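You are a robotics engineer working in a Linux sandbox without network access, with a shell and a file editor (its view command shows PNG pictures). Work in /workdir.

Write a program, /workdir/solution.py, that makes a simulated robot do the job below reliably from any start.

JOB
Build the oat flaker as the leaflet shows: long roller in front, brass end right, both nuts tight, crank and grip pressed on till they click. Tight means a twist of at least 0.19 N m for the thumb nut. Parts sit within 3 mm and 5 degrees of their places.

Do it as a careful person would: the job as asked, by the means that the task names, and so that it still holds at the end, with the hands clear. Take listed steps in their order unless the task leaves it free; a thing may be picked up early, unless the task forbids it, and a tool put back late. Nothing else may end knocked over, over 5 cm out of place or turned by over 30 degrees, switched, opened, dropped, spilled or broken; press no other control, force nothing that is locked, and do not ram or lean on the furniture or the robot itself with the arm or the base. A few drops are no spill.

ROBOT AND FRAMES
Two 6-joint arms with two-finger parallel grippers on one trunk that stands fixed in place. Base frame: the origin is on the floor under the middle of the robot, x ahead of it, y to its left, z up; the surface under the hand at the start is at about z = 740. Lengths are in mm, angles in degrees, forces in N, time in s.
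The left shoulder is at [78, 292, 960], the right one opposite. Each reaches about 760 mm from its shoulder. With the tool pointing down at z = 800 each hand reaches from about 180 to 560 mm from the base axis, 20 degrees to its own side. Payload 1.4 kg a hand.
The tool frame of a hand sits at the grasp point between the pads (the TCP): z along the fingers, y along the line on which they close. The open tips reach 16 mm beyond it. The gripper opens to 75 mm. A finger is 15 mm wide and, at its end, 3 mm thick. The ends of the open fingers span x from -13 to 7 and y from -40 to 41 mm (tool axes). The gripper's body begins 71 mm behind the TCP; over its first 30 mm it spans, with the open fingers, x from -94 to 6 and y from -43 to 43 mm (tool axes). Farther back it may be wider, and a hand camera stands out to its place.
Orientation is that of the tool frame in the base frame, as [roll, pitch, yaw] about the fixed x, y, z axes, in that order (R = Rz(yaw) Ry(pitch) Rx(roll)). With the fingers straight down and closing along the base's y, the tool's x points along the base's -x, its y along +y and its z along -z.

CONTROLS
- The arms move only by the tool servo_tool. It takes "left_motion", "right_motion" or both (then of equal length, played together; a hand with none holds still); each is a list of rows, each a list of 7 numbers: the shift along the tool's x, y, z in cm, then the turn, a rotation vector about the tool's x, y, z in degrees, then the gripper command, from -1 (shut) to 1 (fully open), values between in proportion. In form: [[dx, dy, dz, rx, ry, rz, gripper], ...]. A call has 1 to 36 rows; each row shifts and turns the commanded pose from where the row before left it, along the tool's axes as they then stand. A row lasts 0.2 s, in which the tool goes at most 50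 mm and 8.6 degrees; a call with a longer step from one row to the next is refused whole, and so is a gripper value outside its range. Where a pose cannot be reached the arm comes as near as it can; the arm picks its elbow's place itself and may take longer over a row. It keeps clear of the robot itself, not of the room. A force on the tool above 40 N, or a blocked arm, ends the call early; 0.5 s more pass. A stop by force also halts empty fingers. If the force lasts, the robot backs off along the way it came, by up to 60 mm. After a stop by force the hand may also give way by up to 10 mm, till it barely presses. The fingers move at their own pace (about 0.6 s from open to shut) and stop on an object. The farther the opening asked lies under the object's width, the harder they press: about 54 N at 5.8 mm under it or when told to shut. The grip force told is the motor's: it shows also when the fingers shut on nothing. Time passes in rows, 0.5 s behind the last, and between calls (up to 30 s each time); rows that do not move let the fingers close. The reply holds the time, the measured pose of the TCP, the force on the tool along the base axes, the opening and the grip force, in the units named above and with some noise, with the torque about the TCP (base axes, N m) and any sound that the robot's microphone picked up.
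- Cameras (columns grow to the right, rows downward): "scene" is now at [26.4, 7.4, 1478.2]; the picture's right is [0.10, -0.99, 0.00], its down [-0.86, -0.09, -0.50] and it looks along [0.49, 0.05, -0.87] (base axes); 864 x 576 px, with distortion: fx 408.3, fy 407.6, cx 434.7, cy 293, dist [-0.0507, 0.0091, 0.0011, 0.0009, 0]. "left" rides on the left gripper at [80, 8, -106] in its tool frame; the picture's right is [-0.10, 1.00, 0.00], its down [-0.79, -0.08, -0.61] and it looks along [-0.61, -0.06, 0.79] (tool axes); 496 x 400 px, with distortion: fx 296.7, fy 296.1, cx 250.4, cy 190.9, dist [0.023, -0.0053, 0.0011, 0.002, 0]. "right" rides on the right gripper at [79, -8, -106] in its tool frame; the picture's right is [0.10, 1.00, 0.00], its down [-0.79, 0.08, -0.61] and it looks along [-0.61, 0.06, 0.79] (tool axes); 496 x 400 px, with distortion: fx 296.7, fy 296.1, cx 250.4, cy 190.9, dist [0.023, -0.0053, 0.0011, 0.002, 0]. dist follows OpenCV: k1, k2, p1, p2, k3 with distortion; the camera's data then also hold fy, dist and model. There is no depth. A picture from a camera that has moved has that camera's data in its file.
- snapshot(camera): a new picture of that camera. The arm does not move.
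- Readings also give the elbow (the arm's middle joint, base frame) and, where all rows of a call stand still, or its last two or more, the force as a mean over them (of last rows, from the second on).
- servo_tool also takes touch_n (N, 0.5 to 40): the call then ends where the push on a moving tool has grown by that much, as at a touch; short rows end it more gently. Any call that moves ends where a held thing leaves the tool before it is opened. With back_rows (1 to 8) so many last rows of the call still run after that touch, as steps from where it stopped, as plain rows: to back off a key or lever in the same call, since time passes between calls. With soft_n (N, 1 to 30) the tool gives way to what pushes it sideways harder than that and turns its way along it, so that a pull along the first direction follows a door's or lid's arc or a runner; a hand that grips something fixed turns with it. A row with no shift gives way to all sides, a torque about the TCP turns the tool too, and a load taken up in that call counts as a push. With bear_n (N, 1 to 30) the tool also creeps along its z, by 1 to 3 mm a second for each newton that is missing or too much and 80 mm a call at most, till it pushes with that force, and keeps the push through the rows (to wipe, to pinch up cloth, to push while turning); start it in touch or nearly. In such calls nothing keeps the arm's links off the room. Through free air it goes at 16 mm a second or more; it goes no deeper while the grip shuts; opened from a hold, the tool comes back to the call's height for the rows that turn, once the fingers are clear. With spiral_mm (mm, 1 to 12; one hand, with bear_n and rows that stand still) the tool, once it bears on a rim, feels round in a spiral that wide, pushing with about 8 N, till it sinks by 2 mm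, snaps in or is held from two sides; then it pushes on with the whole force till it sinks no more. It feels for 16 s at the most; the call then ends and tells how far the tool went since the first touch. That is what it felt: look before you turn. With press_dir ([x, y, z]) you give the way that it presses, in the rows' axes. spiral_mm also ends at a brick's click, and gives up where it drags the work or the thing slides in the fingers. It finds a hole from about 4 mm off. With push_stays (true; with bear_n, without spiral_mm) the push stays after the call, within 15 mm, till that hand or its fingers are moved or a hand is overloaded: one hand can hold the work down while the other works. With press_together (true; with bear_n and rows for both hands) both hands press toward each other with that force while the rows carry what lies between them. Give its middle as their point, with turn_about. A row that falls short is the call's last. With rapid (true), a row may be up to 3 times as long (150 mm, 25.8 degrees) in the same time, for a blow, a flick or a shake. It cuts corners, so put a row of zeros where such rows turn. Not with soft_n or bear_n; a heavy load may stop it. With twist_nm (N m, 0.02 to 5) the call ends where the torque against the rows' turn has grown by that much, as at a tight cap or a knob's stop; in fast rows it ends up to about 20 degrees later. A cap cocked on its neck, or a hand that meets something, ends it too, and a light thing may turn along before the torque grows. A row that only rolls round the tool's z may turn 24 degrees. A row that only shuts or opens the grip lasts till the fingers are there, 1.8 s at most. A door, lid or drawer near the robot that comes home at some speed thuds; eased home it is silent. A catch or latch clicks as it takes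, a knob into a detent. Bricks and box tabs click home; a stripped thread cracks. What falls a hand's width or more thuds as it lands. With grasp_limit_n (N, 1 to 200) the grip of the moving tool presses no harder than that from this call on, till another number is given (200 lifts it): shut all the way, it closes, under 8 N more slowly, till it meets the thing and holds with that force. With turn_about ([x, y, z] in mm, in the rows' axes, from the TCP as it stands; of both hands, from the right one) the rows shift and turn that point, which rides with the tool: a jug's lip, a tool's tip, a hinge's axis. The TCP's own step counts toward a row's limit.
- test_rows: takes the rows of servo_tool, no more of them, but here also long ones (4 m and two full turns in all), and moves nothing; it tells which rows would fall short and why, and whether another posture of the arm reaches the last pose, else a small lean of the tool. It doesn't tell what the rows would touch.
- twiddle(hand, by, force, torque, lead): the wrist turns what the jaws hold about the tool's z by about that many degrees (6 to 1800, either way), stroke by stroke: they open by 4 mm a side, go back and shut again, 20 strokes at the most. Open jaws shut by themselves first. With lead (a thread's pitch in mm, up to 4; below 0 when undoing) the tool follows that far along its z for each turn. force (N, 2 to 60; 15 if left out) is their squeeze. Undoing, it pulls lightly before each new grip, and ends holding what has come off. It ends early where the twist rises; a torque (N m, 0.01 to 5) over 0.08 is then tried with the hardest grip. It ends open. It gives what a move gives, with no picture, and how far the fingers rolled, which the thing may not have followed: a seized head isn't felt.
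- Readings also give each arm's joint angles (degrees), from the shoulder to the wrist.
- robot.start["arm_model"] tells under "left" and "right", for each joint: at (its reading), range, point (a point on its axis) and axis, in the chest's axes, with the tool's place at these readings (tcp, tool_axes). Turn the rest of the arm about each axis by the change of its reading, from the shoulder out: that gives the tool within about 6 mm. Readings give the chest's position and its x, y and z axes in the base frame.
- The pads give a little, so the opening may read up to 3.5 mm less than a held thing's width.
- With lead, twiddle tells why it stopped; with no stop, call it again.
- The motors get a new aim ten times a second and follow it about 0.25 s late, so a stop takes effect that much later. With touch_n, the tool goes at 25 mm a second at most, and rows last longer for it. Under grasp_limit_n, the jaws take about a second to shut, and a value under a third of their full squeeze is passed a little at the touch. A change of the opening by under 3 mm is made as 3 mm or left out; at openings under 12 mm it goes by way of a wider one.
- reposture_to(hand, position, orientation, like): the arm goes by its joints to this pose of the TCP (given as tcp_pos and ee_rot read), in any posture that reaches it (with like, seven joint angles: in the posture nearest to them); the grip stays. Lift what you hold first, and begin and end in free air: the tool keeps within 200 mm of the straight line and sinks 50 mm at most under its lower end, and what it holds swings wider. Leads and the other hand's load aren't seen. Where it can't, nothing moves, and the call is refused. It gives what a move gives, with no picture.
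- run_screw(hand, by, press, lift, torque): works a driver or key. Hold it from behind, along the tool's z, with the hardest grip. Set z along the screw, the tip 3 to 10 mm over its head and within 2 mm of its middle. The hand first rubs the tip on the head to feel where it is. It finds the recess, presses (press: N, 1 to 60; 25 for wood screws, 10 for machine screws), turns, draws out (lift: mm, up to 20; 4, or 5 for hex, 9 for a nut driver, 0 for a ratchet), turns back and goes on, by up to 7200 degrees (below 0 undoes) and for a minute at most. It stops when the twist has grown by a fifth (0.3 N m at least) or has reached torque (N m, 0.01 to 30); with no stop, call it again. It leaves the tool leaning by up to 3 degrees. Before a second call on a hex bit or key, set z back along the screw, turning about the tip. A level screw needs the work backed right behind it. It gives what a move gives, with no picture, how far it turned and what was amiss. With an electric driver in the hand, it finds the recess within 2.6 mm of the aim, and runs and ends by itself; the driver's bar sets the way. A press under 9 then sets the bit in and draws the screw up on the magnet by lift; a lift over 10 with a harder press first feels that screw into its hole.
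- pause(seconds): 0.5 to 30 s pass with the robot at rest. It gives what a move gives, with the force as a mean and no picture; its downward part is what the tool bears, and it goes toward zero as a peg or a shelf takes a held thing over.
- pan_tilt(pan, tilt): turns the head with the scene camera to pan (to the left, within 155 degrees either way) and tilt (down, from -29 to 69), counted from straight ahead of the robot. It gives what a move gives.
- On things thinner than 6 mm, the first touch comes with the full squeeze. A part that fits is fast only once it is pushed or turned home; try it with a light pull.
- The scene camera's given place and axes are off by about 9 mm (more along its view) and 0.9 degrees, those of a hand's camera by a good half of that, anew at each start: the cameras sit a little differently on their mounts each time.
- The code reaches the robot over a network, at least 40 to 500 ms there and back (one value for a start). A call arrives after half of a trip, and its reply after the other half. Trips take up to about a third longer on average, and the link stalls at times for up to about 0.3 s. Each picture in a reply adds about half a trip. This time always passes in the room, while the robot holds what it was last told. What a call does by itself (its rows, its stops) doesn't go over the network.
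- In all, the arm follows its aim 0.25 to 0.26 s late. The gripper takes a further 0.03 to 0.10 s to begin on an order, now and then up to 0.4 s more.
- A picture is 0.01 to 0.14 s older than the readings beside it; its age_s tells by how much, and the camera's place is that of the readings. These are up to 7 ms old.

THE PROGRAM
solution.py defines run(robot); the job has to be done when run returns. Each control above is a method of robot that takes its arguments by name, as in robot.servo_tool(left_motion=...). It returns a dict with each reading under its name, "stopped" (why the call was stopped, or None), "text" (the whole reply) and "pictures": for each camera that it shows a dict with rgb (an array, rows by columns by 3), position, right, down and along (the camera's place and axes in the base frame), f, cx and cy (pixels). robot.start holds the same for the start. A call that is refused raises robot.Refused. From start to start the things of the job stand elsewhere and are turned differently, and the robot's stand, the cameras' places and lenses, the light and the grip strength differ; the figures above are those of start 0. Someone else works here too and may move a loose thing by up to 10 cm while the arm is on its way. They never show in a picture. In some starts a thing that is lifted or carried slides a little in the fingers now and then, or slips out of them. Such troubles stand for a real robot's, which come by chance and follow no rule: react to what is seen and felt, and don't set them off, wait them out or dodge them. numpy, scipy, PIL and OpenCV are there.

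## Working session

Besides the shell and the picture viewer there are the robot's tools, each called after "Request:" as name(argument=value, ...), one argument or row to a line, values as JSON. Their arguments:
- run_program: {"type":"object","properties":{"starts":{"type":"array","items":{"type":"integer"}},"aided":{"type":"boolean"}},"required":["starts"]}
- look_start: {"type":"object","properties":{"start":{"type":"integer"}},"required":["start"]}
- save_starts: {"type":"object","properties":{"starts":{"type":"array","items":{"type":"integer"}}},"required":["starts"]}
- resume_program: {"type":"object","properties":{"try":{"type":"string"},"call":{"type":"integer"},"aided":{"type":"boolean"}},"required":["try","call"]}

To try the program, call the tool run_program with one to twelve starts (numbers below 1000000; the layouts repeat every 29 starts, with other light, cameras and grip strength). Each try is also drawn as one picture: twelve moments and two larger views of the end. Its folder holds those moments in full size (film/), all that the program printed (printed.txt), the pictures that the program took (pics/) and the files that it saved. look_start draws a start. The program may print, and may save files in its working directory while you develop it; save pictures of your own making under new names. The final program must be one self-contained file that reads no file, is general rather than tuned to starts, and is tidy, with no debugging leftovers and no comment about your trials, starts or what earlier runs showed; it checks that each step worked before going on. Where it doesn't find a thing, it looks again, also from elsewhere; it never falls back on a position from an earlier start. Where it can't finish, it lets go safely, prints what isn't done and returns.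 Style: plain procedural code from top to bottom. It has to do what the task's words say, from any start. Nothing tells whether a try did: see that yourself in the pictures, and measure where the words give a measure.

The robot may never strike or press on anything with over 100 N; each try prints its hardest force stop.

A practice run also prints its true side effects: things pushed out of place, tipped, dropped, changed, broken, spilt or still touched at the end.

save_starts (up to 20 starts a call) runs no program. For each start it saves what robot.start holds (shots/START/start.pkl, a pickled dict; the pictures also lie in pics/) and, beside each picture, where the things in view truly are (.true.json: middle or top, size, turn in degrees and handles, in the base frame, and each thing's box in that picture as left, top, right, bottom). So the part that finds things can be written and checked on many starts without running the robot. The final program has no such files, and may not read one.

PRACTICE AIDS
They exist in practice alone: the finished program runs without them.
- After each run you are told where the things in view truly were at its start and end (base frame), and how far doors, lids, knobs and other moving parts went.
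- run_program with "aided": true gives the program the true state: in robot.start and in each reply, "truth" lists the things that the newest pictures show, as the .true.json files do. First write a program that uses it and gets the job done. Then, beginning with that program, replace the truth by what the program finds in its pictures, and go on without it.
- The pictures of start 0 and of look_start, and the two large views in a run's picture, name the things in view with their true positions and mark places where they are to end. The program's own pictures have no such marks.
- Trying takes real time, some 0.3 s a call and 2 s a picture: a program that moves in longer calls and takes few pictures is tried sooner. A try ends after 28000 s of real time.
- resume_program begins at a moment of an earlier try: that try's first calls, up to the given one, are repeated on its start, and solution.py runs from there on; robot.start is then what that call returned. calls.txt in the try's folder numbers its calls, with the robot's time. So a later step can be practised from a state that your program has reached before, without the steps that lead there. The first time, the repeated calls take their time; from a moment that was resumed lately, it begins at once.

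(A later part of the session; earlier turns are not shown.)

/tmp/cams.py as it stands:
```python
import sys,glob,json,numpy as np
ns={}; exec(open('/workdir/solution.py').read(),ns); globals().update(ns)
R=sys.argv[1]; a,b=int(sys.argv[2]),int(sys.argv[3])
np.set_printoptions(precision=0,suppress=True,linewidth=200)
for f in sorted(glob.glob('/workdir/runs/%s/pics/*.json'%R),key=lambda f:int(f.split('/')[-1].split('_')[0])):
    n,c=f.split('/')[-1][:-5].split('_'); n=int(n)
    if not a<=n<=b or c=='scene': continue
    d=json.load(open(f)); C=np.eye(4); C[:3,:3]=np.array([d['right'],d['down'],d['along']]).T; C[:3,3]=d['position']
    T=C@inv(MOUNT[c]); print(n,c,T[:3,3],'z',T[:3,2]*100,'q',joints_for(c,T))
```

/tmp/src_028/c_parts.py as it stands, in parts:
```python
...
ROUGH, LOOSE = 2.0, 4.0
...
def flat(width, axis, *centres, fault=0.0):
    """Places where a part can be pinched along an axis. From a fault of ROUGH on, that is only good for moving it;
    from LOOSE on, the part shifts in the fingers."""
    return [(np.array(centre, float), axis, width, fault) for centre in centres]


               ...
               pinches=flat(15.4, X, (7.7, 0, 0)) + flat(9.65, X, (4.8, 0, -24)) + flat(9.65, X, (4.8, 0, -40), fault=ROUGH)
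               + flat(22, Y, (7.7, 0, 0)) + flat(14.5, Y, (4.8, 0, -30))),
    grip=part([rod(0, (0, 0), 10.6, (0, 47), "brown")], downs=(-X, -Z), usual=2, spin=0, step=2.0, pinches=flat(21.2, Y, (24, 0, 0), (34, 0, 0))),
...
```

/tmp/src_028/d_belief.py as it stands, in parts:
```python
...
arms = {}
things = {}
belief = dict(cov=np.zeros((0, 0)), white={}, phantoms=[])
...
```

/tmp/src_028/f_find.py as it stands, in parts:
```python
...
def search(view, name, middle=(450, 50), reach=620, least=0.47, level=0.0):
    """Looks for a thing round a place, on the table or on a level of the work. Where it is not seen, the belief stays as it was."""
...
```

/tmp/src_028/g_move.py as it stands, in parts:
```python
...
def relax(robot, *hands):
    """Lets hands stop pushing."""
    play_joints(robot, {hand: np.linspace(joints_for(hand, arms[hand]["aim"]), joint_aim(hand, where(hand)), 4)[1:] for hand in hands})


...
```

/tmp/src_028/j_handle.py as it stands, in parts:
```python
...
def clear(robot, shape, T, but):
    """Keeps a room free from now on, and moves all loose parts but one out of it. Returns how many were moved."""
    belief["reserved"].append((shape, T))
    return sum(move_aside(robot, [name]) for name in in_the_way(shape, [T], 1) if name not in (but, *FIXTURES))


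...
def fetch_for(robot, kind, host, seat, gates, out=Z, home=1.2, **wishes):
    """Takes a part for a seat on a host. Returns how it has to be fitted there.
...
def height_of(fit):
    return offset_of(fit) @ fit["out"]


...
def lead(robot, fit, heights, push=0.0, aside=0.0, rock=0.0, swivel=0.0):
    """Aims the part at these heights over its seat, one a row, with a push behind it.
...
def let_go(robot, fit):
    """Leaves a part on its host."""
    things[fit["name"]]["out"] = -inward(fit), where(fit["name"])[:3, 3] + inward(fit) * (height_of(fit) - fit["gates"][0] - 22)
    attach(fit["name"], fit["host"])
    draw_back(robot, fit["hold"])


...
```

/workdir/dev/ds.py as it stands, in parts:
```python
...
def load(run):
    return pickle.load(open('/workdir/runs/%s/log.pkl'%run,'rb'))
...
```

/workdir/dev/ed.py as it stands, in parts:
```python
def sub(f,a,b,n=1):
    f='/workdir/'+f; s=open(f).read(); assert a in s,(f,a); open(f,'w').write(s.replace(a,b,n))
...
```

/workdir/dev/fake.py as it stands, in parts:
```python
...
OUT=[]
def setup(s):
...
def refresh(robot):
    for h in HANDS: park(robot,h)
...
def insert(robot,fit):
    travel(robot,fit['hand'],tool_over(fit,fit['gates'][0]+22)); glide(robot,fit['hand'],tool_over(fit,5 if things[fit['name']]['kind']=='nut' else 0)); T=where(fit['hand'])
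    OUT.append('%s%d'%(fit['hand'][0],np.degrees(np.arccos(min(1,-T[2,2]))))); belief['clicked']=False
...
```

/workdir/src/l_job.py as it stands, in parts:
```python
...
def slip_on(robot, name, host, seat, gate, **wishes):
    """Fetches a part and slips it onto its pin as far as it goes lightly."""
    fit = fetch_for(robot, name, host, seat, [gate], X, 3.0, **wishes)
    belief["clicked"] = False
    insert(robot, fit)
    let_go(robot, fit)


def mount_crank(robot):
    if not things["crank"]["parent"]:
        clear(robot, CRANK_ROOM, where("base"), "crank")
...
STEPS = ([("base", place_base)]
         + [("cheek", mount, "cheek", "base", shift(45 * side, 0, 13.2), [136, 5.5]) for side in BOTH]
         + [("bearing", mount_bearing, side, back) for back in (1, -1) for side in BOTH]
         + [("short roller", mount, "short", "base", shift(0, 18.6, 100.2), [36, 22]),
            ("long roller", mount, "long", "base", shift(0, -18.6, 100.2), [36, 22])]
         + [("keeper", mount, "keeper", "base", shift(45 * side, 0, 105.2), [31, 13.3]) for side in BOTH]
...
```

```bash
cd /workdir; for r in 026_start157 026_start155 025_start131 026_start153; do awk '/STEP 14/,/DONE 14/' runs/$r/log.txt | grep -E "PRESS" | sed -E 's/ +/ /g' | cut -c1-100; echo; done; awk '/STEP 14/,/DONE 14/' runs/026_start157/log.txt | grep -E "track long|lead|inspect|SWING" | sed -E 's/ +/ /g' | cut -c1-130
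```

```text
 832 2293 PRESS 4 [-1. -0.8 0.4] [ 0. 0.1 -0.1] [5. 0.9 0.9] left [ 1. 7.8 22.7] False
 833 2294 PRESS 7 [-1.7 -0.9 0.4] [ 0.1 0.2 -0. ] [6.3 1.5 0.8] left [-2.1 8.4 22. ] False
 834 2296 PRESS 10 [-2.2 -1.3 0.5] [-0. 0.2 -0.1] [ 7.7 -0.3 -0.4] left [-0.7 8.6 22.6] False
 835 2298 PRESS 13 [-3. -1.5 0.8] [ 0.2 0.3 -0.3] [10.1 1.2 -1.2] left [-1.4 8.9 21.8] False
 836 2299 PRESS 16 [-3.6 -1.5 0.7] [ 0.1 0.3 -0.3] [13.3 0.9 0. ] left [-1.4 8.3 22.4] False
 837 2301 PRESS 19 [-4.9 -1.6 1.4] [ 0.2 0.5 -0.4] [15.1 0.8 -1.1] left [-1.3 9.2 22.3] True

 890 2162 PRESS 4 [-3.9 -0.9 2.3] [-0.3 0.3 -0.5] [ 1.7 -0.4 0.4] left [-1. 6.4 21.4] False
 891 2164 PRESS 7 [-5.1 -1. 2.1] [-0.1 0.5 -0.6] [ 3. 0.2 -0.9] left [-1.1 7.7 21.2] False
 892 2165 PRESS 10 [-5.9 -1.2 2.5] [-0.3 0.5 -0.6] [ 6.7 2.1 -0.1] left [-1.5 6.6 20.9] False
 893 2167 PRESS 13 [-6.2 -1.5 2.7] [-0.1 0.6 -0.7] [7.6 0.6 0.2] left [-0.3 6.6 21.7] False
 894 2168 PRESS 16 [-6.7 -1.7 2.8] [-0.1 0.7 -0.7] [10.2 0. -0.8] left [-0.2 6.3 20.2] False
 895 2169 PRESS 19 [-7.3 -2. 2.6] [ 0. 0.8 -0.8] [12.5 0.7 -1.1] left [ 0.1 6.6 21.4] False
 896 2171 PRESS 22 [-8.7 -2. 2.9] [-0.1 0.7 -1. ] [13.9 0.3 -0.8] left [-1. 6.8 20.6] True

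 886 2197 PRESS 4 [-2.4 -1.4 0.9] [ 0. 0.3 -0.2] [ 2.3 -0.5 0.6] left [-1. 7.1 22.7] False
 887 2199 PRESS 7 [-3.1 -1.4 1.2] [ 0.1 0.3 -0.2] [ 3.9 -0.2 0.8] left [-1.6 8. 22.3] False
 888 2200 PRESS 10 [-4. -1.4 1.2] [ 0. 0.4 -0.6] [ 6.4 1.3 -1.6] left [-0.5 7. 21.9] False
 889 2202 PRESS 13 [-4.7 -1.5 1.3] [ 0.1 0.4 -0.5] [10.7 -0.9 0.4] left [-1.7 7.2 22. ] False
 890 2203 PRESS 16 [-5.1 -1.7 1.3] [ 0.1 0.4 -0.5] [12.6 0.8 -0.8] left [-0.6 7.4 23.3] False
 891 2205 PRESS 19 [-6.7 -2.2 1.9] [-0.1 0.4 -0.6] [15.6 1.8 0.2] left [-0.7 7.7 22.6] True

 820 2087 PRESS 4 [-1.2 -0.3 1.4] [-0.3 0.2 -0.2] [2.4 0.6 0.3] left [-0.2 6.8 20.1] False
 821 2089 PRESS 7 [-1.5 -0.2 1.3] [-0.3 0.3 -0.5] [ 4.3 -0.9 -1.4] left [ 1. 7.5 20.6] False
 822 2090 PRESS 10 [-2.8 -0.9 1.4] [-0.2 0.4 -0.5] [ 7.6 -1.1 0.5] left [ 0. 7.2 20.4] False
 823 2092 PRESS 13 [-3.3 -1.2 1.5] [-0.2 0.5 -0.6] [9.1 0.9 0.1] left [ 1. 7.2 21. ] False
 824 2093 PRESS 16 [-3.9 -1.5 1.6] [-0.2 0.5 -0.6] [12.5 0.1 -1.9] left [ 1. 7.8 20.8] False
 825 2095 PRESS 19 [-4.8 -2. 2.4] [-0.2 0.7 -0.8] [13. -0.3 -3.1] left [ 0.3 7.1 20.2] True

 805 2219 track long True m0.53/q0.66/L255/s5 m0.57/q0.68/L249/s1 moved [-0.2 -0.1 -0. -0. 0. -0.1]
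 805 2219 inspect <crank> -> True off [36.4 2.3 5.1] rot [0. 0.2 0.3] F [-1. -2. -1.] 
 808 2227 track long True m0.62/q0.71/L255/s1 m0.60/q0.74/L230/s2 moved [-0.2 -0. -0. 0. 0. -0. ]
 808 2227 inspect <crank> -> True off [14.3 -0.8 0.5] rot [-0.2 0.1 -0.1] F [-0. 0. -2.] 
 809 2231 lead <crank> 13..7 -> off [10.9 -0.9 0. ] rot [ 0.1 -0.9 0.3] F [ 0. 0. -0.] 
 810 2236 lead <crank> 10*20 3.5 1.8 0.0 2 -> off [ 0.7 -1. 1.2] rot [0.2 1.6 0.3] F [3. 1. 2.] 
 812 2237 track long True m0.84/q0.84/L203/s1 m0.85/q0.85/L203/s0 moved [-0.2 -0.1 -0. -0. -0. 0. ]
 812 2237 inspect <crank> -> True off [ 3.3 -0.6 1. ] rot [0.3 1.2 0.4] F [-1. -2. -1.] 
 816 2245 SWING [ 85.6 -18.1 98.8 -3.2 0.8 -0.7] on long [88.1 -0.5 -0. -3.1 0.3 -1.1]
 845 2322 SWING [ 83.4 -18.1 99.3 -2.2 0.6 -0.4] on long [87.6 -0.4 -0. -2.2 0.3 -0.7]
```

```bash
cd /workdir; export OMP_NUM_THREADS=1 OPENBLAS_NUM_THREADS=1; python3 - <<'E'
import glob,re,pickle,numpy as np
np.set_printoptions(precision=1,suppress=True,linewidth=200)
for f in sorted(glob.glob('runs/026_*/log.txt'))+['runs/023_start61/log.txt','runs/023_start82/log.txt','runs/025_start121/log.txt']:
    L=open(f).read().split('\n'); C={}
    with open(f[:-7]+'calls.pkl','rb') as g:
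        while 1:
            try: c=pickle.load(g); C[c[0]]=c[3]
            except EOFError: break
    for i,l in enumerate(L):
        if l.strip().endswith('let_go <crank>'):
            h=L[i+1].split()[3]; ld=[x for x in L[i-25:i] if 'lead <crank>' in x][-1]; a=int(ld.split()[0]); b=int(L[i+1].split()[0]); p=lambda k:np.array(C[k][h+'_tcp_pos'])
            pre=max(k for k in C if k<b); mv=[re.search(r'track (\w+).*moved \[ *(\S+)',x).groups() for x in L[L.index(ld):i] if ' track ' in x]
            print(f[5:8]+f[14:-8].rjust(4),'stir' if '*' in ld else '    ','relax',p(a+1)-p(a),'open',p(b)-p(pre),'FELL' if any('MISHAP' in x for x in L[i:i+30]) else '',' '.join('%s:%s'%m for m in mv))
E
```

```text
026 145      relax [-1.  -0.4  0.1] open [ 1.3 -0.3  0.1]  crank:0. deck:-0. long:-0.7
026 148 stir relax [ 1.3 -2.5 -0.2] open [-1.   0.8  0. ]  crank:0. deck:0.3 long:0.2
026 150      relax [-0.3 -0.6 -0.1] open [ 0.4 -0.1  0. ]  crank:0. deck:0.8 long:-0.
026 152 stir relax [ 1.  -2.  -0.2] open [-0.2  1.   0.8]  crank:-0. deck:-0.9 long:0.1
026 153      relax [ 1.  -1.1  0.3] open [-0.8  0.7 -0.3]  crank:0. deck:-0.4 long:-0.5
026 155      relax [ 0.1 -0.5 -0.1] open [0.2 0.1 0.2]  crank:0. cheek:0. long:-0.2
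026 156 stir relax [ 0.3 -1.9  0.1] open [0.  0.3 0. ]  crank:0. deck:0.1 long:-0.5
026 157 stir relax [ 0.1 -1.6 -0.3] open [0.4 0.4 0.2]  crank:0. deck:-0.6 long:-0.2
026 162 stir relax [ 1.4 -2.2  0.2] open [-0.3  0.3 -0.3]  crank:-0. deck:0.3 long:-0.
026 165      relax [ 0.  -0.9 -0.3] open [-0.1  0.5  0.3] FELL crank:-0. deck:0.4 long:0.
026 165      relax [ 0.4 -0.8  0.2] open [0.1 0.7 0.4]  crank:-0. base:-0.3 long:-0.2
026 168 stir relax [ 0.4 -1.3 -0.1] open [ 0.4  0.4 -0.3]  crank:-0. deck:-0.3 long:-0.
026 172      relax [ 0.  -0.2  0. ] open [-0.2  0.1  0.3]  crank:0. base:-0.5 long:-0.
023  61 stir relax [ 0.2 -1.3 -0.4] open [-0.3  0.3 -0.1] FELL 
023  61      relax [ 0.2 -0.5  0.1] open [0.  0.3 0. ] FELL 
023  61      relax [ 0.2 -0.6 -0.4] open [0.4 0.  1.4]  
023  82 stir relax [-0.3 -1.1  0.7] open [0.1 0.  0.2] FELL 
023  82      relax [-0.2 -0.4  0.1] open [ 0.   0.  -0.1]  crank:-0. base:-0. long:0.
025 121      relax [-0.2 -0.5 -0.2] open [0.2 0.  0.4] FELL crank:-0. deck:0.5 long:-0.
025 121      relax [ 0.1 -0.5  0. ] open [0.2 0.  0.1]  
```

```bash
cd /workdir; export OMP_NUM_THREADS=1 OPENBLAS_NUM_THREADS=1; python3 - <<'E'
exec(open('dev/ed.py').read())
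sub('src/l_job.py','''    """Fetches a part and slips it onto its pin as far as it goes lightly."""
    fit = fetch_for(robot, name, host, seat, [gate], X, 3.0, **wishes)
    belief["clicked"] = False
    insert(robot, fit)
    let_go(robot, fit)


def mount_crank(robot):
''','''    """Fetches a part and works it onto its pin, right up to the catch."""
    fit = fetch_for(robot, name, host, seat, [gate], X, 3.0, **wishes)
    belief["clicked"] = False
    insert(robot, fit)
    if arms[fit["hand"]]["holds"]:
        lead(robot, fit, [height_of(fit) - 1.5] * 16, 5.0, 0.8, 1.0, 2)
        relax(robot, fit["hand"])
    let_go(robot, fit)


def mount_crank(robot):
    """The crank is let go with its arm low, since a wide swing can walk it off the shaft before it is pressed home."""
''')
sub('src/c_parts.py','flat(14.5, Y, (4.8, 0, -30))','flat(14.5, Y, (4.8, 0, -30), fault=ROUGH)')
E
grep -n "likes=np" src/l_job.py
cat > dev/real.py <<'E'
# real.py STEP RUNGLOB... : plans one step offline from saved real states
import sys; A=sys.argv[1:]; sys.argv=sys.argv[:1]
exec(open('/workdir/dev/fake.py').read())
k=int(A[0]); print0=print; print=lambda *a,**kw:None
for d in sum([sorted(glob.glob('/workdir/runs/%s/state_%02d.pkl'%(a,k))) for a in A[1:]],[]):
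    setup(0); proto=dict(things['crank']); pa=dict(arms['left']); run=d.split('/')[-2]; load(run,'%02d'%k); OUT.clear(); t0=time.time()
    for t in things.values(): [t.setdefault(a,b) for a,b in proto.items()]
    for t in arms.values(): [t.setdefault(a,b) for a,b in pa.items()]; t.update(shunned=[],trail=np.zeros(6),free=np.zeros(6),aim=t['reading'])
    try: refresh(None); STEPS[k][1](None,*STEPS[k][2:])
    except Mishap as e: OUT.append('FAIL %s'%e)
    print0(run,'%.0fs'%(time.time()-t0),' '.join(o for o in OUT if o[0]!='P'),flush=True)
E
(python3 dev/real.py 14 '026_*' '023_*' > /tmp/a.txt 2>&1 & python3 dev/real.py 14 '025_*' '024_*' > /tmp/b.txt 2>&1; wait); cat /tmp/a.txt /tmp/b.txt | cut -c1-150
```

```text
204:        slip_on(robot, "crank", "long", shift(86), 12, likes=np.array([turn(0, angle) for angle in range(0, 61, 15)]))
026_start145 7s ~box0 ~grip0 l15 C(a60 w10 at[  5.  13. -18.])
026_start148 3s ~box0 r0 C(a60 w10 at[  5.  12. -18.])
026_start150 4s ~box0 ~cran0 r0 C(a60 w10 at[  5.  12. -18.])
026_start152 4s ~box0 r0 C(a59 w10 at[  5.  12. -18.])
026_start153 6s ~box0 ~lid0 r0 C(a60 w10 at[  5.  12. -18.])
026_start155 4s ~lid0 r15 C(a60 w10 at[  5.  13. -18.])
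026_start156 4s ~box0 ~cran0 r0 C(a59 w10 at[  5.  12. -18.])
026_start157 9s ~box0 ~grip0 ~cran0 r0 C(a60 w10 at[  5.  12. -18.])
026_start162 3s ~box0 r0 C(a60 w10 at[  5.  12. -18.])
026_start165 4s ~lid0 ~grip0 r0 C(a60 w10 at[  5.  12. -18.])
026_start168 5s ~box0 ~cran0 r14 C(a59 w10 at[  5.  13. -18.])
026_start172 7s ~box0 ~lid0 ~cran0 r69 C(a45 w22 at[19.  0.  6.])
023_start61 3s ~box0 r0 C(a60 w10 at[  5.  12. -18.])
023_start62 5s ~box0 ~grip0 r14 C(a60 w10 at[  5.  13. -18.])
023_start66 3s ~box0 r0 C(a59 w10 at[  5.  14. -21.])
023_start68 3s ~lid0 r14 C(a60 w10 at[  5.  13. -18.])
023_start69 5s ~box0 ~grip0 ~cran0 r0 C(a60 w10 at[  5.  12. -18.])
023_start72 7s ~grip0 l0 C(a59 w10 at[  5.  12. -18.])
023_start73 3s r0 C(a59 w10 at[  5.  12. -18.])
023_start74 4s ~box0 r0 C(a59 w10 at[  5.  12. -18.])
023_start77 4s ~box0 ~cran0 r15 C(a59 w10 at[  5.  13. -18.])
023_start82 7s ~box0 ~cran2 r0 C(a59 w10 at[  5.  12. -18.])
025_start118 4s ~box0 ~grip0 r0 C(a59 w10 at[  5.  12. -18.])
025_start121 4s ~box0 ~cran0 r0 C(a59 w10 at[  5.  14. -21.])
025_start123 3s ~box0 r0 C(a59 w10 at[  5.  12. -18.])
025_start129 5s ~box0 ~grip0 r0 C(a60 w10 at[  5.  12. -18.])
025_start131 2s r0 C(a59 w10 at[  5.  12. -18.])
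025_start134 3s ~cran0 r0 C(a60 w10 at[  5.  12. -18.])
025_start138 4s ~box0 ~cran0 r0 C(a60 w10 at[  5.  12. -18.])
025_start139 7s ~box0 ~grip0 ~cran0 r0 C(a59 w10 at[  5.  12. -18.])
025_start143 4s ~box0 ~cran0 r68 C(a45 w22 at[19.  0.  6.])
025_start144 4s ~box0 ~lid0 r0 C(a59 w10 at[  5.  12. -18.])
024_start107 6s ~lid0 ~grip0 r0 C(a60 w10 at[  5.  12. -18.])
024_start108 3s ~box0 l14 C(a59 w10 at[  5.  13. -18.])
024_start109 4s ~box0 ~cran0 r0 C(a60 w10 at[  5.  12. -18.])
024_start110 4s ~box0 ~cran0 r14 C(a59 w10 at[  5.  13. -18.])
024_start112 3s ~box0 l14 C(a60 w10 at[  5.  13. -18.])
024_start113 3s ~box0 r0 C(a59 w10 at[  5.  12. -18.])
024_start87 3s ~box0 l14 C(a60 w10 at[  5.  13. -18.])
024_start88 4s ~box0 ~lid0 r0 C(a59 w10 at[  5.  12. -18.])
024_start93 5s ~box0 ~cran0 r0 C(a60 w10 at[  5.  12. -18.])
024_start96 6s ~box0 ~grip0 r0 C(a60 w10 at[  5.  12. -18.])
024_start98 7s ~box0 ~grip0 ~cran0 r0 C(a59 w10 at[  5.  12. -18.])
024_start99 7s ~box0 ~grip0 ~cran0 r0 C(a60 w10 at[  5.  12. -18.])
```

```bash
cd /workdir; export OMP_NUM_THREADS=1 OPENBLAS_NUM_THREADS=1; cat runs/028_start208/printed.txt | cut -c1-140; python3 /tmp/cams.py 028_start208 985 1262 | awk 'NR%1==0' | sed -E 's/ +/ /g' | cut -c1-60 | paste - - | head -50; cat dev/mont.py
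```

```text
nut 2: tight, at a twist of 0.36 N m
nut 1: tight, at a twist of 0.35 N m
crank: the crank is not to be seen on its shaft
crank: clicked home
grip: the grip would not go in
grip: the right hand met something
grip: the grip is not to be seen on its pin
grip: the grip was not where it had been seen
grip: the grip was not where it had been seen
grip: the grip was not where it had been seen
grip: no grip can be held as needed
grip: no grip can be held as needed
grip: no grip can be held as needed
grip: no grip can be held as needed
grip: no grip can be held as needed
grip: no grip can be held as needed
grip: no grip can be held as needed
grip: no grip can be held as needed
not done: grip, hopper, lid, box
985 right [ 366. -135. 902.] z [ 5. 1. -100.] q [ 34. 23. 81	990 right [ 439. -246. 835.] z [ 4. -1. -100.] q [ 9. 38. 73
992 right [ 495. -263. 806.] z [ 26. 48. -84.] q [ -1. 32. 9	995 right [ 498. -253. 785.] z [ 26. 49. -83.] q [ 1. 35. 95
999 right [ 500. -241. 784.] z [ 24. 48. -84.] q [ 2. 36. 94	1001 right [ 368. -140. 788.] z [-16. 52. -84.] q [ 18. 32. 
1004 right [ 361. -119. 786.] z [-15. 53. -84.] q [ 21. 32. 	1006 right [ 364. -118. 786.] z [-16. 52. -84.] q [ 21. 33. 
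1008 right [ 363. -118. 785.] z [-15. 53. -84.] q [ 22. 32. 	1010 right [ 361. -118. 786.] z [-14. 53. -84.] q [ 22. 32. 
1015 right [ 362. -117. 787.] z [-12. 53. -84.] q [ 22. 31. 	1018 right [ 364. -120. 787.] z [ -6. 53. -84.] q [ 22. 28. 
1020 right [ 362. -119. 786.] z [-10. 53. -84.] q [ 22. 30. 	1022 right [ 360. -118. 788.] z [ -9. 54. -84.] q [ 22. 30. 
1024 right [ 359. -119. 787.] z [ -9. 54. -84.] q [ 22. 29. 	1029 right [ 362. -117. 786.] z [ -9. 53. -84.] q [ 22. 30. 
1032 right [ 364. -120. 789.] z [ 1. 53. -85.] q [ 23. 26. 1	1034 right [ 357. -118. 785.] z [ -9. 55. -83.] q [ 22. 30. 
1036 right [ 357. -118. 786.] z [ -9. 55. -83.] q [ 21. 29. 	1038 right [ 356. -117. 786.] z [ -8. 56. -83.] q [ 22. 29. 
1044 right [ 360. -116. 786.] z [ -7. 55. -83.] q [ 22. 29. 	1047 right [ 362. -120. 790.] z [ 8. 53. -85.] q [ 24. 23. 1
1049 right [ 362. -120. 789.] z [ 9. 53. -84.] q [ 24. 23. 1	1053 right [ 371. -117. 789.] z [ 11. 53. -84.] q [ 24. 23. 
1056 right [ 369. -122. 791.] z [ 21. 50. -84.] q [ 25. 20. 	1058 right [ 360. -118. 787.] z [ 8. 54. -84.] q [ 23. 23. 1
1060 right [ 359. -119. 787.] z [ 8. 54. -84.] q [ 23. 23. 1	1064 right [ 367. -117. 789.] z [ 11. 54. -83.] q [ 23. 23. 
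1067 right [ 367. -122. 790.] z [ 24. 50. -83.] q [ 25. 19. 	1069 right [ 365. -119. 790.] z [ 21. 51. -84.] q [ 25. 20. 
1071 right [ 362. -119. 788.] z [ 20. 51. -83.] q [ 25. 20. 	1073 right [ 362. -120. 789.] z [ 21. 52. -83.] q [ 25. 19. 
1077 right [375. -99. 798.] z [ 24. 57. -78.] q [ 26. 20. 11	1080 right [ 377. -125. 798.] z [ 48. 42. -77.] q [ 31. 15. 
1082 right [ 364. -120. 789.] z [ 24. 52. -82.] q [ 25. 19. 	1084 right [ 364. -120. 790.] z [ 26. 51. -82.] q [ 26. 19. 
1086 right [ 362. -120. 787.] z [ 25. 51. -82.] q [ 26. 19. 	1090 right [ 373. -113. 794.] z [ 31. 50. -81.] q [ 27. 19. 
1093 right [ 373. -121. 796.] z [ 46. 44. -78.] q [ 31. 16. 	1095 right [ 361. -118. 788.] z [ 20. 53. -82.] q [ 25. 20. 
1097 right [ 360. -119. 786.] z [ 19. 53. -82.] q [ 25. 20. 	1101 right [374. -98. 799.] z [ 23. 58. -78.] q [ 26. 20. 11
1107 right [ 312. -438. 787.] z [-20. -51. -83.] q [-17. 25.	1112 right [ 317. -418. 797.] z [-22. -53. -82.] q [-13. 25.
1116 right [ 300. -398. 834.] z [ 2. -3. -100.] q [-29. 10. 	1118 right [ 299. -481. 795.] z [ -1. 23. -97.] q [-47. 35. 
1120 right [ 302. -477. 778.] z [ -0. 24. -97.] q [-47. 38. 	1126 right [ 302. -470. 782.] z [ 1. 23. -97.] q [-46. 36. 9
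1128 right [ 371. -139. 786.] z [-49. 51. -70.] q [ 6. 52. 8	1131 right [ 376. -120. 788.] z [-49. 52. -70.] q [ 8. 53. 7
1133 right [ 362. -113. 783.] z [-48. 59. -65.] q [ 9. 52. 8	1135 right [ 370. -119. 783.] z [-53. 56. -64.] q [ 8. 56. 7
1137 right [ 370. -120. 784.] z [-52. 56. -65.] q [ 8. 55. 7	1143 right [ 379. -108. 788.] z [-51. 55. -66.] q [ 9. 55. 7
1146 right [ 359. -114. 774.] z [-68. 57. -46.] q [ 8. 70. 6	1148 right [ 358. -113. 773.] z [-69. 55. -46.] q [ 8. 70. 6
1150 right [ 357. -112. 772.] z [-69. 56. -46.] q [ 9. 70. 6	1155 right [ 360. -112. 771.] z [-68. 56. -47.] q [ 8. 71. 6
1162 right [ 324. -450. 781.] z [-17. -16. -97.] q [-17. 34.	1167 right [ 330. -448. 800.] z [-19. -16. -97.] q [-16. 33.
1171 right [ 324. -446. 811.] z [-19. -16. -97.] q [-16. 31.	1174 right [ 319. -447. 786.] z [-21. -15. -97.] q [-16. 34.
1178 right [ 311. -450. 785.] z [-21. -15. -97.] q [-17. 34.	1180 right [ 360. -121. 777.] z [-51. 55. -66.] q [ 8. 55. 8
1183 right [ 369. -101. 781.] z [-51. 56. -65.] q [ 11. 55. 	1185 right [ 368. -102. 780.] z [-51. 55. -66.] q [ 10. 56. 
1187 right [ 369. -102. 781.] z [-52. 54. -66.] q [ 11. 56. 	1191 right [378. -80. 786.] z [-52. 54. -67.] q [ 14. 56. 74
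1195 right [ 361. -135. 900.] z [ 4. -0. -100.] q [ 34. 23. 	1200 right [227. -96. 841.] z [ 33. 4. -94.] q [ 53. 2. 122.
1201 right [227. -96. 841.] z [ 33. 4. -94.] q [ 53. 2. 122.	1203 right [ 286. -140. 881.] z [ 4. -0. -100.] q [37. 13. 9
1208 right [ 288. -142. 871.] z [ 4. 0. -100.] q [ 36. 14. 1	1211 left [293. 116. 913.] z [ 3. -2. -100.] q [-38. 15. 89.
1214 right [ 250. -378. 892.] z [-23. 4. -97.] q [-19. 11. 1	1216 right [ 267. -178. 891.] z [-18. -14. -97.] q [32. 19. 
1219 left [268. 159. 893.] z [-19. 14. -97.] q [-34. 21. 90.	1221 left [250. 336. 892.] z [-25. -2. -97.] q [ 9. 10. 105.
1223 left [231. 477. 872.] z [ -1. 1. -100.] q [ 45. 9. 106.	1226 right [ 442. -380. 873.] z [ 3. -3. -100.] q [-11. 37. 
1228 right [ 455. -175. 872.] z [ 4. -1. -100.] q [19. 43. 5	1231 left [456. 221. 837.] z [ 25. -20. -95.] q [-11. 28. 88
1233 left [446. 335. 867.] z [ 2. 1. -100.] q [ 5. 38. 66. 7	1235 left [452. 498. 868.] z [ 1. 2. -100.] q [26. 52. 42. 8
1238 right [ 351. -172. 873.] z [ 4. 0. -100.] q [ 30. 18. 9	1240 right [ 393. -100. 912.] z [ 4. 0. -100.] q [ 37. 31. 6
1242 right [ 228. -437. 872.] z [ 1. -4. -100.] q [-28. -3. 	1244 right [ 300. -232. 871.] z [ 4. -0. -100.] q [ 25. 4. 1
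1247 left [209. 109. 874.] z [ 2. -1. -100.] q [-44. 4. 112.	1249 left [243. 265. 868.] z [ 1. 1. -100.] q [ -1. -8. 124.
1251 left [198. 404. 845.] z [-25. 1. -97.] q [ 25. 9. 118. 	1252 left [198. 404. 845.] z [-25. 1. -97.] q [ 25. 9. 118. 
1254 left [156. 371. 945.] z [-24. -10. -97.] q [ 32. -9. 11	1258 left [158. 373. 936.] z [-23. -10. -97.] q [ 32. -9. 11
1260 left [288. 121. 909.] z [ 2. 1. -100.] q [-39. 15. 90. 	
import sys,cv2,numpy as np
# usage: mont.py cols scale rot files...
cols=int(sys.argv[1]); sc=float(sys.argv[2]); rot=int(sys.argv[3]); ims=[]
for f in sys.argv[4:]:
    im=cv2.imread(f)
    if rot and im.shape[1]==496: im=im[::-1,::-1].copy()
    im=cv2.resize(im,None,fx=sc,fy=sc,interpolation=cv2.INTER_CUBIC if sc>1 else cv2.INTER_AREA)
    cv2.putText(im,f.split('/')[-1][:-4],(3,14),0,.45,(255,0,255),1); ims.append(im)
H=max(i.shape[0] for i in ims); W=max(i.shape[1] for i in ims)
rows=(len(ims)+cols-1)//cols; M=np.zeros((rows*H,cols*W,3),np.uint8)
for k,i in enumerate(ims): M[k//cols*H:k//cols*H+i.shape[0],k%cols*W:k%cols*W+i.shape[1]]=i
cv2.imwrite('/tmp/m.png',M)
```

```bash
cd /workdir; P=runs/028_start208/pics; python3 dev/mont.py 3 1 1 $(for n in 990 1004 1015 1049 1077 1095 1131 1150 1191; do ls $P/*${n}_right.png | grep -E "/0*${n}_"; done)
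```

```text
(no output)
```

View /tmp/m.png

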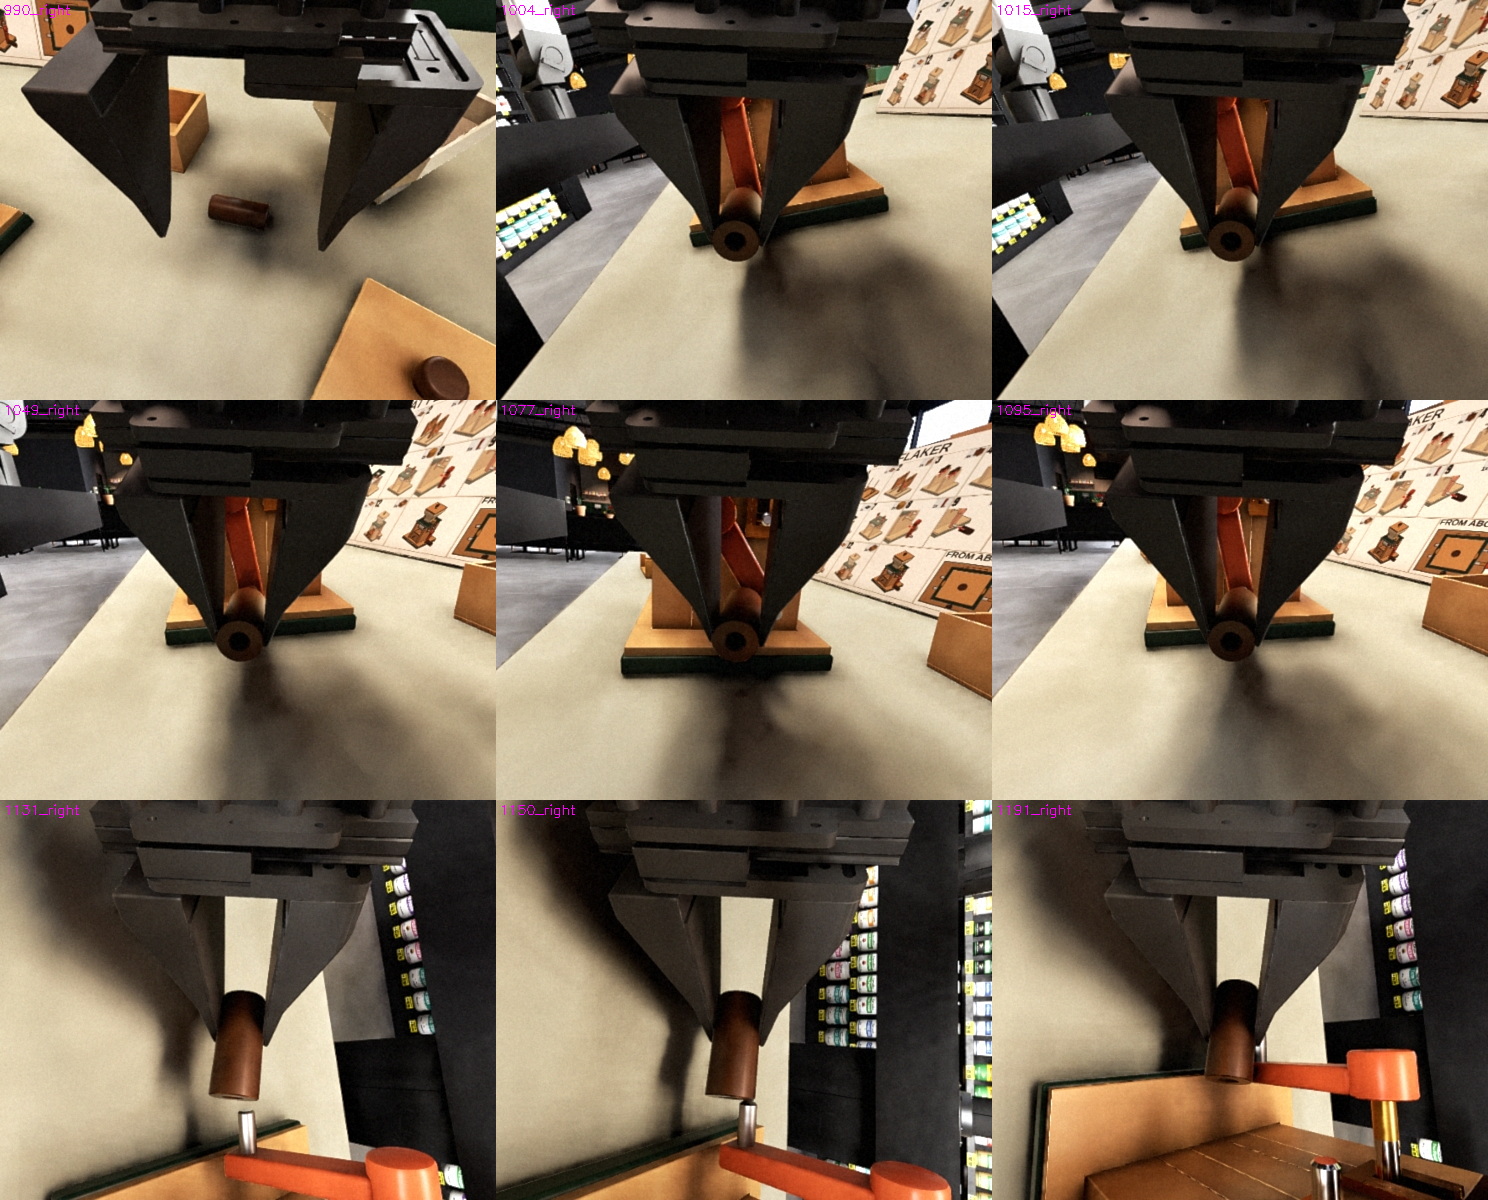

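```bash
cd /workdir; grep -h "^grip:" runs/02[3-8]_*/printed.txt | cut -c1-60 | sort | uniq -c; grep -l "grip would not" runs/02[3-8]_*/printed.txt; grep -h "BORE" runs/02[3-6]_*/log.txt | sed -E 's/.*BORE end //; s/ +/ /g' | paste - - - ; sed -n '/^def look_at/,/^def [a-z_]*(/p' src/i_look.py; sed -n '/^def track(/,/^def confirm/p' src/e_vision.py src/f_find.py src/i_look.py | head -90
```

```text
     20 grip: clicked home
      8 grip: no grip can be held as needed
      2 grip: no place to look from
      1 grip: the grip has to be taken another way
      2 grip: the grip is not to be seen on its pin
      4 grip: the grip was not where it had been seen
      8 grip: the grip would not go in
      1 grip: the right hand met something
runs/023_start61/printed.txt
runs/023_start65/printed.txt
runs/023_start66/printed.txt
runs/024_start113/printed.txt
runs/025_start123/printed.txt
runs/025_start143/printed.txt
runs/026_start148/printed.txt
runs/028_start208/printed.txt
47.0 ratio 1.01 eye [223.4 -25. 151.5]	16.0 ratio 0.90 eye [-125.3 -51.9 185.6]	16.0 ratio 0.78 eye [-57.8 122.4 182.3]
0.0 ratio 0.18 eye [-120. -12.4 187.3]	16.0 ratio 0.21 eye [-114.2 -88.5 188.1]	16.0 ratio 0.13 eye [-151.3 -53.6 226.9]
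47.0 ratio 0.80 eye [ 203.9 -137.9 29.7]	0.0 ratio 0.24 eye [-123.3 -20.5 192.2]	0.0 ratio 0.16 eye [-120. 31.1 -181.8]
47.0 ratio 0.91 eye [ 163.6 -61.9 -170.4]	47.0 ratio 0.94 eye [ 208.9 -141.7 25.2]	47.0 ratio 1.22 eye [216.3 -23.9 141.4]
47.0 ratio 1.09 eye [206.1 57.4 128.4]	47.0 ratio 0.90 eye [124.1 101.8 183.7]	0.0 ratio 1.13 eye [-116.7 -17.7 187. ]
0.0 ratio 1.09 eye [-153. -19.4 233.9]	47.0 ratio 0.97 eye [216.5 14.8 133.6]	16.0 ratio 0.61 eye [-133.1 14.8 182.5]
47.0 ratio 1.09 eye [ 210.3 -120.9 -77.8]	16.0 ratio 0.89 eye [-105.2 133.5 234.6]	16.0 ratio 0.88 eye [-121.3 -61.3 187.3]
47.0 ratio 0.18 eye [117.5 11.5 217.6]	47.0 ratio 1.14 eye [ 170.4 -6. -192.2]	47.0 ratio 0.25 eye [166.7 -17. 183.6]
47.0 ratio 0.88 eye [ 216.2 -137.1 48.3]	47.0 ratio 0.97 eye [ 211.6 -96.1 -102.3]	47.0 ratio 1.06 eye [171.3 -13.1 200.2]
0.0 ratio 0.30 eye [-125. 22.3 -193.2]	47.0 ratio 1.05 eye [214.1 56. 139.2]	47.0 ratio 0.98 eye [207.9 -7.8 144.9]
47.0 ratio 0.93 eye [ 211.4 -121.4 79.9]	47.0 ratio 0.85 eye [216. -30.2 143.9]	0.0 ratio 0.96 eye [-107. -1.2 -193.8]
47.0 ratio 0.93 eye [220.8 65.3 137.5]	0.0 ratio 1.00 eye [-117.4 -12.5 186.7]	47.0 ratio 0.40 eye [105.3 27.2 217.7]
47.0 ratio 0.84 eye [ 207.9 -141.1 43.9]	47.0 ratio 0.75 eye [211. 143.7 8.6]	47.0 ratio 0.29 eye [ 168.2 -11.8 -197.6]
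47.0 ratio 0.96 eye [210.9 115.7 78.2]	16.0 ratio 0.78 eye [-129. -71.8 185.9]	47.0 ratio 0.97 eye [ 211.7 -138.1 69.6]
0.0 ratio 0.29 eye [-116.4 -13.9 187.3]	47.0 ratio 1.00 eye [215.3 119.7 96.1]	47.0 ratio 1.10 eye [216. 5.3 147.6]
47.0 ratio 1.12 eye [225.2 129.3 83.1]	47.0 ratio 1.09 eye [172.2 -41.4 188.4]	47.0 ratio 1.01 eye [217.7 120.4 80.8]
47.0 ratio 1.13 eye [219.4 -26.8 156.7]	47.0 ratio 0.95 eye [217.8 105.3 111.9]	0.0 ratio 0.31 eye [-58. -26. 221.6]
47.0 ratio 0.87 eye [ 207.6 -143.8 8.2]	47.0 ratio 0.13 eye [ 170.9 -6. -192. ]	47.0 ratio 0.17 eye [ 169.3 -4.5 -193.1]
0.0 ratio 0.80 eye [-78.6 -43.8 273.5]	47.0 ratio 1.06 eye [ 224.3 -141.8 -41.9]	0.0 ratio 1.05 eye [-112.1 -16.3 182.6]
47.0 ratio 0.15 eye [ 176.4 -10.7 -195.1]	47.0 ratio 0.91 eye [ 212.8 -146.2 35. ]	47.0 ratio 1.11 eye [209.6 5.4 145.6]
def look_at(robot, hand, point, far, aside=0):
    """Takes a picture of a place with a hand's camera, from this far and, if it can, this much from the side."""
    world = surroundings(hand)
    for berth, more, swing, tilt in itertools.product((35, 20), (0, 50, 110, 180), (aside, aside / 2, 0, -25, 25), (0, 18, -15, 35, 50)):
        T = turn(2, heading(point - shoulder(hand)[:3, 3]) + swing) @ turn(1, -tilt) @ DOWN
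        T[:3, 3] = point - apply(T @ MOUNT[hand], (0, 0, far + more))
        if slack(hand, T) > 4 and room(robot_shapes(hand, T, 75), world, berth) >= berth:
            travel(robot, hand, T, 75)
            return look(robot, hand)
    raise Mishap("no place to look from")


def middle_of(name):
def track(view, name, mover, sd, axes, *others):
    """Fits a thing after `mover`, which it is or rides on, may have shifted by about `sd` or, rarely, by much more.
    `others` are further poses that the mover may have come to, each with its doubt."""
    cov, local, covers, fit, best = belief["cov"], things[mover]["local"], covers_for(view, name), None, 0.0
    for start, doubt in ((local, sd), (local, 6 * sd), *others):
        things[mover]["local"], belief["cov"] = start, cov.copy()
        loosen(mover, doubt, axes)
        other = dict(judged(view, name, covers), start=start, cov=belief["cov"])
        if not fit or other["trust"] > max(best + 0.04 + 20 / (other["length"] + 1), 0.47):
            fit = other
        best = max(best, other["trust"])
    things[mover]["local"], belief["cov"] = fit["start"], fit["cov"]
    if fit["trust"] > 0.42:
        take_fit(fit, fit["slope"])
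    return fit["trust"] > 0.42


def members_of(root):
    return [name for name, thing in things.items() if thing["found"] and root_of(name) == root]


def track_loose(view, root, scale=1, but=None):
    """Fits a thing that stands on the table and may have been nudged, with all that is built on it."""
    members = [name for name in members_of(root) if name != but]
    plainest = max((name for name in members if name == root or things[name]["placed"]), key=lambda name: shown(view, name))
    seen = track(view, plainest, root, scale * ON_TABLE, upright(where(root), PARTS[things[root]["kind"]]["centre"]))
    merits = confirm(view, set(members) - {plainest})
    return seen or max(merits.values(), default=0) > 0.5


def confirm(view, names, least=0.45):
```

```bash
cd /workdir; for r in 024_start113 025_start123 025_start143 026_start148; do echo == $r; awk '/STEP 14/,/DONE 15/' runs/$r/log.txt | grep -E "BORE|take grip|set_down grip|MISHAP|search grip|SWING|insert  ->" | sed -E 's/ +/ /g' | cut -c1-110 | head -18; done; sed -n '/^def search(/,/^def [a-z_]*(/p' src/f_find.py src/i_look.py;  sed -n '/^def turn_about(/,/^def [a-z_]*(/p' src/*.py
```

```text
== 024_start113
 766 1892 insert -> off [ 1.1 0.6 -0.4] rot [ 0.1 -0.7 -0. ] F [-1. -1. -0.] (4s)
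 770 1899 SWING [ 86.4 -18.9 100. 0.8 1. 0.5] on long [87.1 0.1 0. 0.8 1.1 0.8]
 800 1970 SWING [ 84.1 -18.9 100. 0.7 0.7 0.2] on long [86.9 0.1 -0. 0.7 0.9 0.5]
 805 1980 search grip [498. 349. 751.] 35 -> q0.87 c0.73 m0.87 
 805 1980 BORE end 47.0 ratio 1.06 eye [171.3 -13.1 200.2]
 805 1980 take grip [left g117 open37 cost0.2 way[-16. -4. 42.]] [ 0. 0. 25.]
 815 2001 set_down grip [left g117 open37 cost0.7 way[ -0. -12. 43.]]
 822 2015 take grip [left g61 open37 cost0.6 way[-0. -0. 45.]] [ 0. 0. 25.]
 928 2253 MISHAP the grip would not go in
 929 2255 set_down grip [left g61 open37 cost0.4 way[ 0. 0. 45.]]
 940 2280 search grip [369. 208. 751.] 35 -> q0.88 c0.69 m0.88 
 940 2280 BORE end 0.0 ratio 0.30 eye [-125. 22.3 -193.2]
 940 2280 take grip [left g61 open37 cost0.4 way[ 0. -0. 45.]] [ 0. 0. 25.]
 990 2390 insert -> off [0.5 1.2 2.1] rot [0.6 3. 1.3] F [-2. 8. 2.] (11s)
 994 2397 SWING [ 83.8 -18.6 99.6 0.2 0.1 -0.6] on long [85.5 -0.1 -0. 0.5 0.2 -0.4]
1024 2469 SWING [ 83.5 -18.8 99.5 -0.3 0.6 -0.4] on long [85. -0.2 -0.1 -0.1 0.6 -0.2]
== 025_start123
 789 1983 insert -> off [ 1.4 -0.2 0.1] rot [-0.3 -0.5 -0.3] F [-3. -2. -2.] 
 793 1990 SWING [ 87.4 -18.6 100. -3.3 0.3 -0.2] on long [88.3 0.2 -0. -3.3 0.6 0. ]
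 824 2062 SWING [ 84.2 -18.9 100. -3. 0.7 -0.3] on long [87.9 0. -0. -2.9 0.9 -0. ]
 829 2071 search grip [ 395. -454. 764.] 35 -> q0.77 c0.42 m0.52 
 829 2071 BORE end 47.0 ratio 0.84 eye [ 207.9 -141.1 43.9]
 829 2071 take grip [right g405 open37 cost0.9 way[-23. -22. 32.]] [ 0. 0. 25.]
 909 2230 MISHAP the grip would not go in
 911 2232 set_down grip [right g405 open37 cost0.9 way[ 0. 32. 32.]]
 922 2256 search grip [ 393. -310. 764.] 35 -> q0.77 c0.58 m0.67 
 922 2256 BORE end 47.0 ratio 0.75 eye [211. 143.7 8.6]
 922 2256 take grip [right g405 open37 cost0.9 way[-0. 32. 32.]] [ 0. 0. 25.]
 940 2296 insert -> off [ 0.9 0.3 -0.8] rot [-0.4 -0.4 -0.5] F [-0. 0. -0.] 
 944 2303 SWING [ 84.8 -19. 100.2 -3.1 0.5 -0.6] on long [88.4 0.1 -0. -3.1 0.8 -0.3]
 974 2372 SWING [ 84.6 -18.9 100.3 -3.1 0.5 -0.5] on long [88.4 0.1 0. -3.1 0.8 -0.1]
== 025_start143
 844 2083 insert -> off [-0.7 -0.4 0.6] rot [ 0.1 0.1 -0.1] F [ 1. -1. 0.] (4s)
 849 2097 SWING [ 90.5 -18.3 100.3 -2.8 1.6 0.1] on long [88.5 -0.1 -0.1 -2.8 1.6 0.1]
 878 2164 SWING [ 84.9 -18.5 100.6 -0.5 1.2 -0.1] on long [84.6 -0.1 0.1 -0.5 1.2 0. ]
 883 2175 search grip [ 526. -104. 763.] 35 -> q0.80 c0.58 m0.70 
 883 2175 BORE end 47.0 ratio 1.10 eye [216. 5.3 147.6]
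 883 2175 take grip [right g379 open37 cost0.7 way[-22. -23. 32.]] [ 0. 0. 25.]
 979 2394 MISHAP the grip would not go in
 981 2396 set_down grip [right g379 open37 cost0.8 way[-12. -12. 42.]]
 994 2431 search grip [395. 247. 764.] 35 -> q0.82 c0.64 m0.77 
 994 2431 BORE end 47.0 ratio 1.12 eye [225.2 129.3 83.1]
 994 2431 take grip [left g375 open37 cost0.8 way[-8. 31. 32.]] [ 0. 0. 25.]
1002 2452 set_down grip [left g375 open37 cost1.2 way[ 3. 21. 40.]]
1009 2466 take grip [left g61 open37 cost0.4 way[-0. 0. 45.]] [ 0. 0. 25.]
1031 2520 insert -> off [0.2 2. 0.3] rot [0.3 0.9 0.8] F [-0. 0. 0.] (2s)
1035 2528 SWING [ 85.3 -18.4 99.4 -2. 0.8 -0.3] on long [85.7 -0.1 -0. -1.9 0.3 -0.2]
1063 2591 SWING [ 84.2 -18.6 99.7 1.8 1. -0.5] on long [85.3 -0.1 0. 1.8 0.7 -0.4]
== 026_start148
 852 2070 insert -> off [ 3.4 -1.2 1.3] rot [0.7 2. 0.3] F [ 5. 4. -1.] (5s)
 856 2077 SWING [ 86. -18. 99.8 -0.7 0.7 -0.2] on long [88.2 -0.2 -0. -0.7 0.5 -0.3]
 884 2142 SWING [ 83.7 -18.2 100.2 -0.2 1.1 0.7] on long [87.8 -0.1 -0. -0.2 1. 0.6]
 889 2152 search grip [ 503. -297. 764.] 35 -> q0.78 c0.70 m0.77 
 889 2152 BORE end 47.0 ratio 1.13 eye [219.4 -26.8 156.7]
 889 2152 take grip [right g136 open37 cost0.7 way[-22. 23. 32.]] [ 0. 0. 25.]
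 978 2352 MISHAP the grip would not go in
 980 2354 set_down grip [right g136 open37 cost0.8 way[-31. -8. 32.]]
 991 2376 search grip [ 408. -549. 764.] 35 -> q0.72 c0.83 m0.72 
 991 2376 BORE end 47.0 ratio 0.95 eye [217.8 105.3 111.9]
 991 2376 take grip [right g345 open37 cost0.9 way[-22. -23. 32.]] [ 0. 0. 25.]
1040 2483 insert -> off [ 2.2 -1.4 2.1] rot [-3.6 -0.2 -1. ] F [-0. -0. -1.] (10s)
1044 2490 SWING [ 83.3 -18.4 99.7 -1.1 0.7 -0.3] on long [87.3 -0.3 -0.1 -1.2 0.4 -0.4]
1074 2557 SWING [ 83.8 -18.4 100. -0.9 0.7 -0.1] on long [87.5 -0.1 -0. -0.9 0.6 -0.1]
def search(view, name, middle=(450, 50), reach=620, least=0.47, level=0.0):
    """Looks for a thing round a place, on the table or on a level of the work. Where it is not seen, the belief stays as it was."""
    thing, shape = things[name], PARTS[things[name]["kind"]]
    before, cov = dict(thing), belief["cov"].copy()
    covers = covers_for(view, name)
    mask = covered(view, view["shades"] if level else covers)
    rests = shape["rests"][:None if thing["fell"] else shape["usual"]]
    poses = [found for rest in rests for found in sweep(view, shape, rest, np.array([*middle[:2], TABLE + level]), reach, mask)]
    fits = []
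    for _, T in sorted(poses, key=lambda found: -found[0])[:1 if name == "leaflet" else 10]:
        lay(name, T)
        fit = judged(view, name, covers, T)
        if fit["merit"] > 0:
            pose = camera_of(view) @ fit["pose"]
            clash = (any(clearance(shape, pose, other, U, 0) < -5 for other, U in known_shapes(name))
                     or any(gap(pose, U)[0] < 12 for kind, U in belief["phantoms"] if kind == thing["kind"]))
            fit["rank"] = -1 if clash else fit["merit"] - 0.25 * max(0.9 - fit["length"] / whole_length(view, shape, fit["pose"]), 0)
            fits.append((fit, T))
    fit, T = max(fits, key=lambda pair: pair[0]["rank"], default=(dict(rank=-1), None))
    thing.update(before)
    belief["cov"] = cov
    if fit["rank"] < least:
        return None
    if thing["found"] and thing["parent"] is None:
        same = judged(view, name, covers, nearest_alike(shape, camera_of(view) @ fit["pose"], where(name)))
        if same["quality"] > fit["quality"] - 0.04 and same["strain"] < 22:
            take_fit(same, same["slope"])
            return fit
    lay(name, T)
    take_fit(fit, fit["slope"])
    thing.update(found=True, examined=False)
    turn_about(view, name, 0.0)
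    return fit


def shown(view, name):
def turn_about(view, name, margin):
    """Turns the belief about a loose part round if its mark shows better, by a margin, at the other end. Returns whether it did."""
    shape, scores = PARTS[things[name]["kind"]], []
    if not shape["mark"] or things[name]["parent"] or things[name]["placed"]:
        return False
    for T in inv(camera_of(view)) @ where(name) @ np.array([EYE, turn(2, 180)]):
        index, uv, normal, length = seen_edges(view, shape["mark"], T, covers_for(view, name) + [(shape, T)])
        place, strength = edge_peaks(view, uv, normal, 3) if len(index) else np.zeros((2, 0, 1))
        scores.append(((strength * np.exp(-0.5 * (place / 1.2) ** 2)).max(1) @ length + 2) / (length.sum() + 5))
    log("MARK", name, "%.2f %.2f" % tuple(scores))
    if scores[1] > scores[0] + margin:
        regauge(name, where(name) @ turn(2, 180))
    return scores[1] > scores[0] + margin


def search(view, name, middle=(450, 50), reach=620, least=0.47, level=0.0):
```

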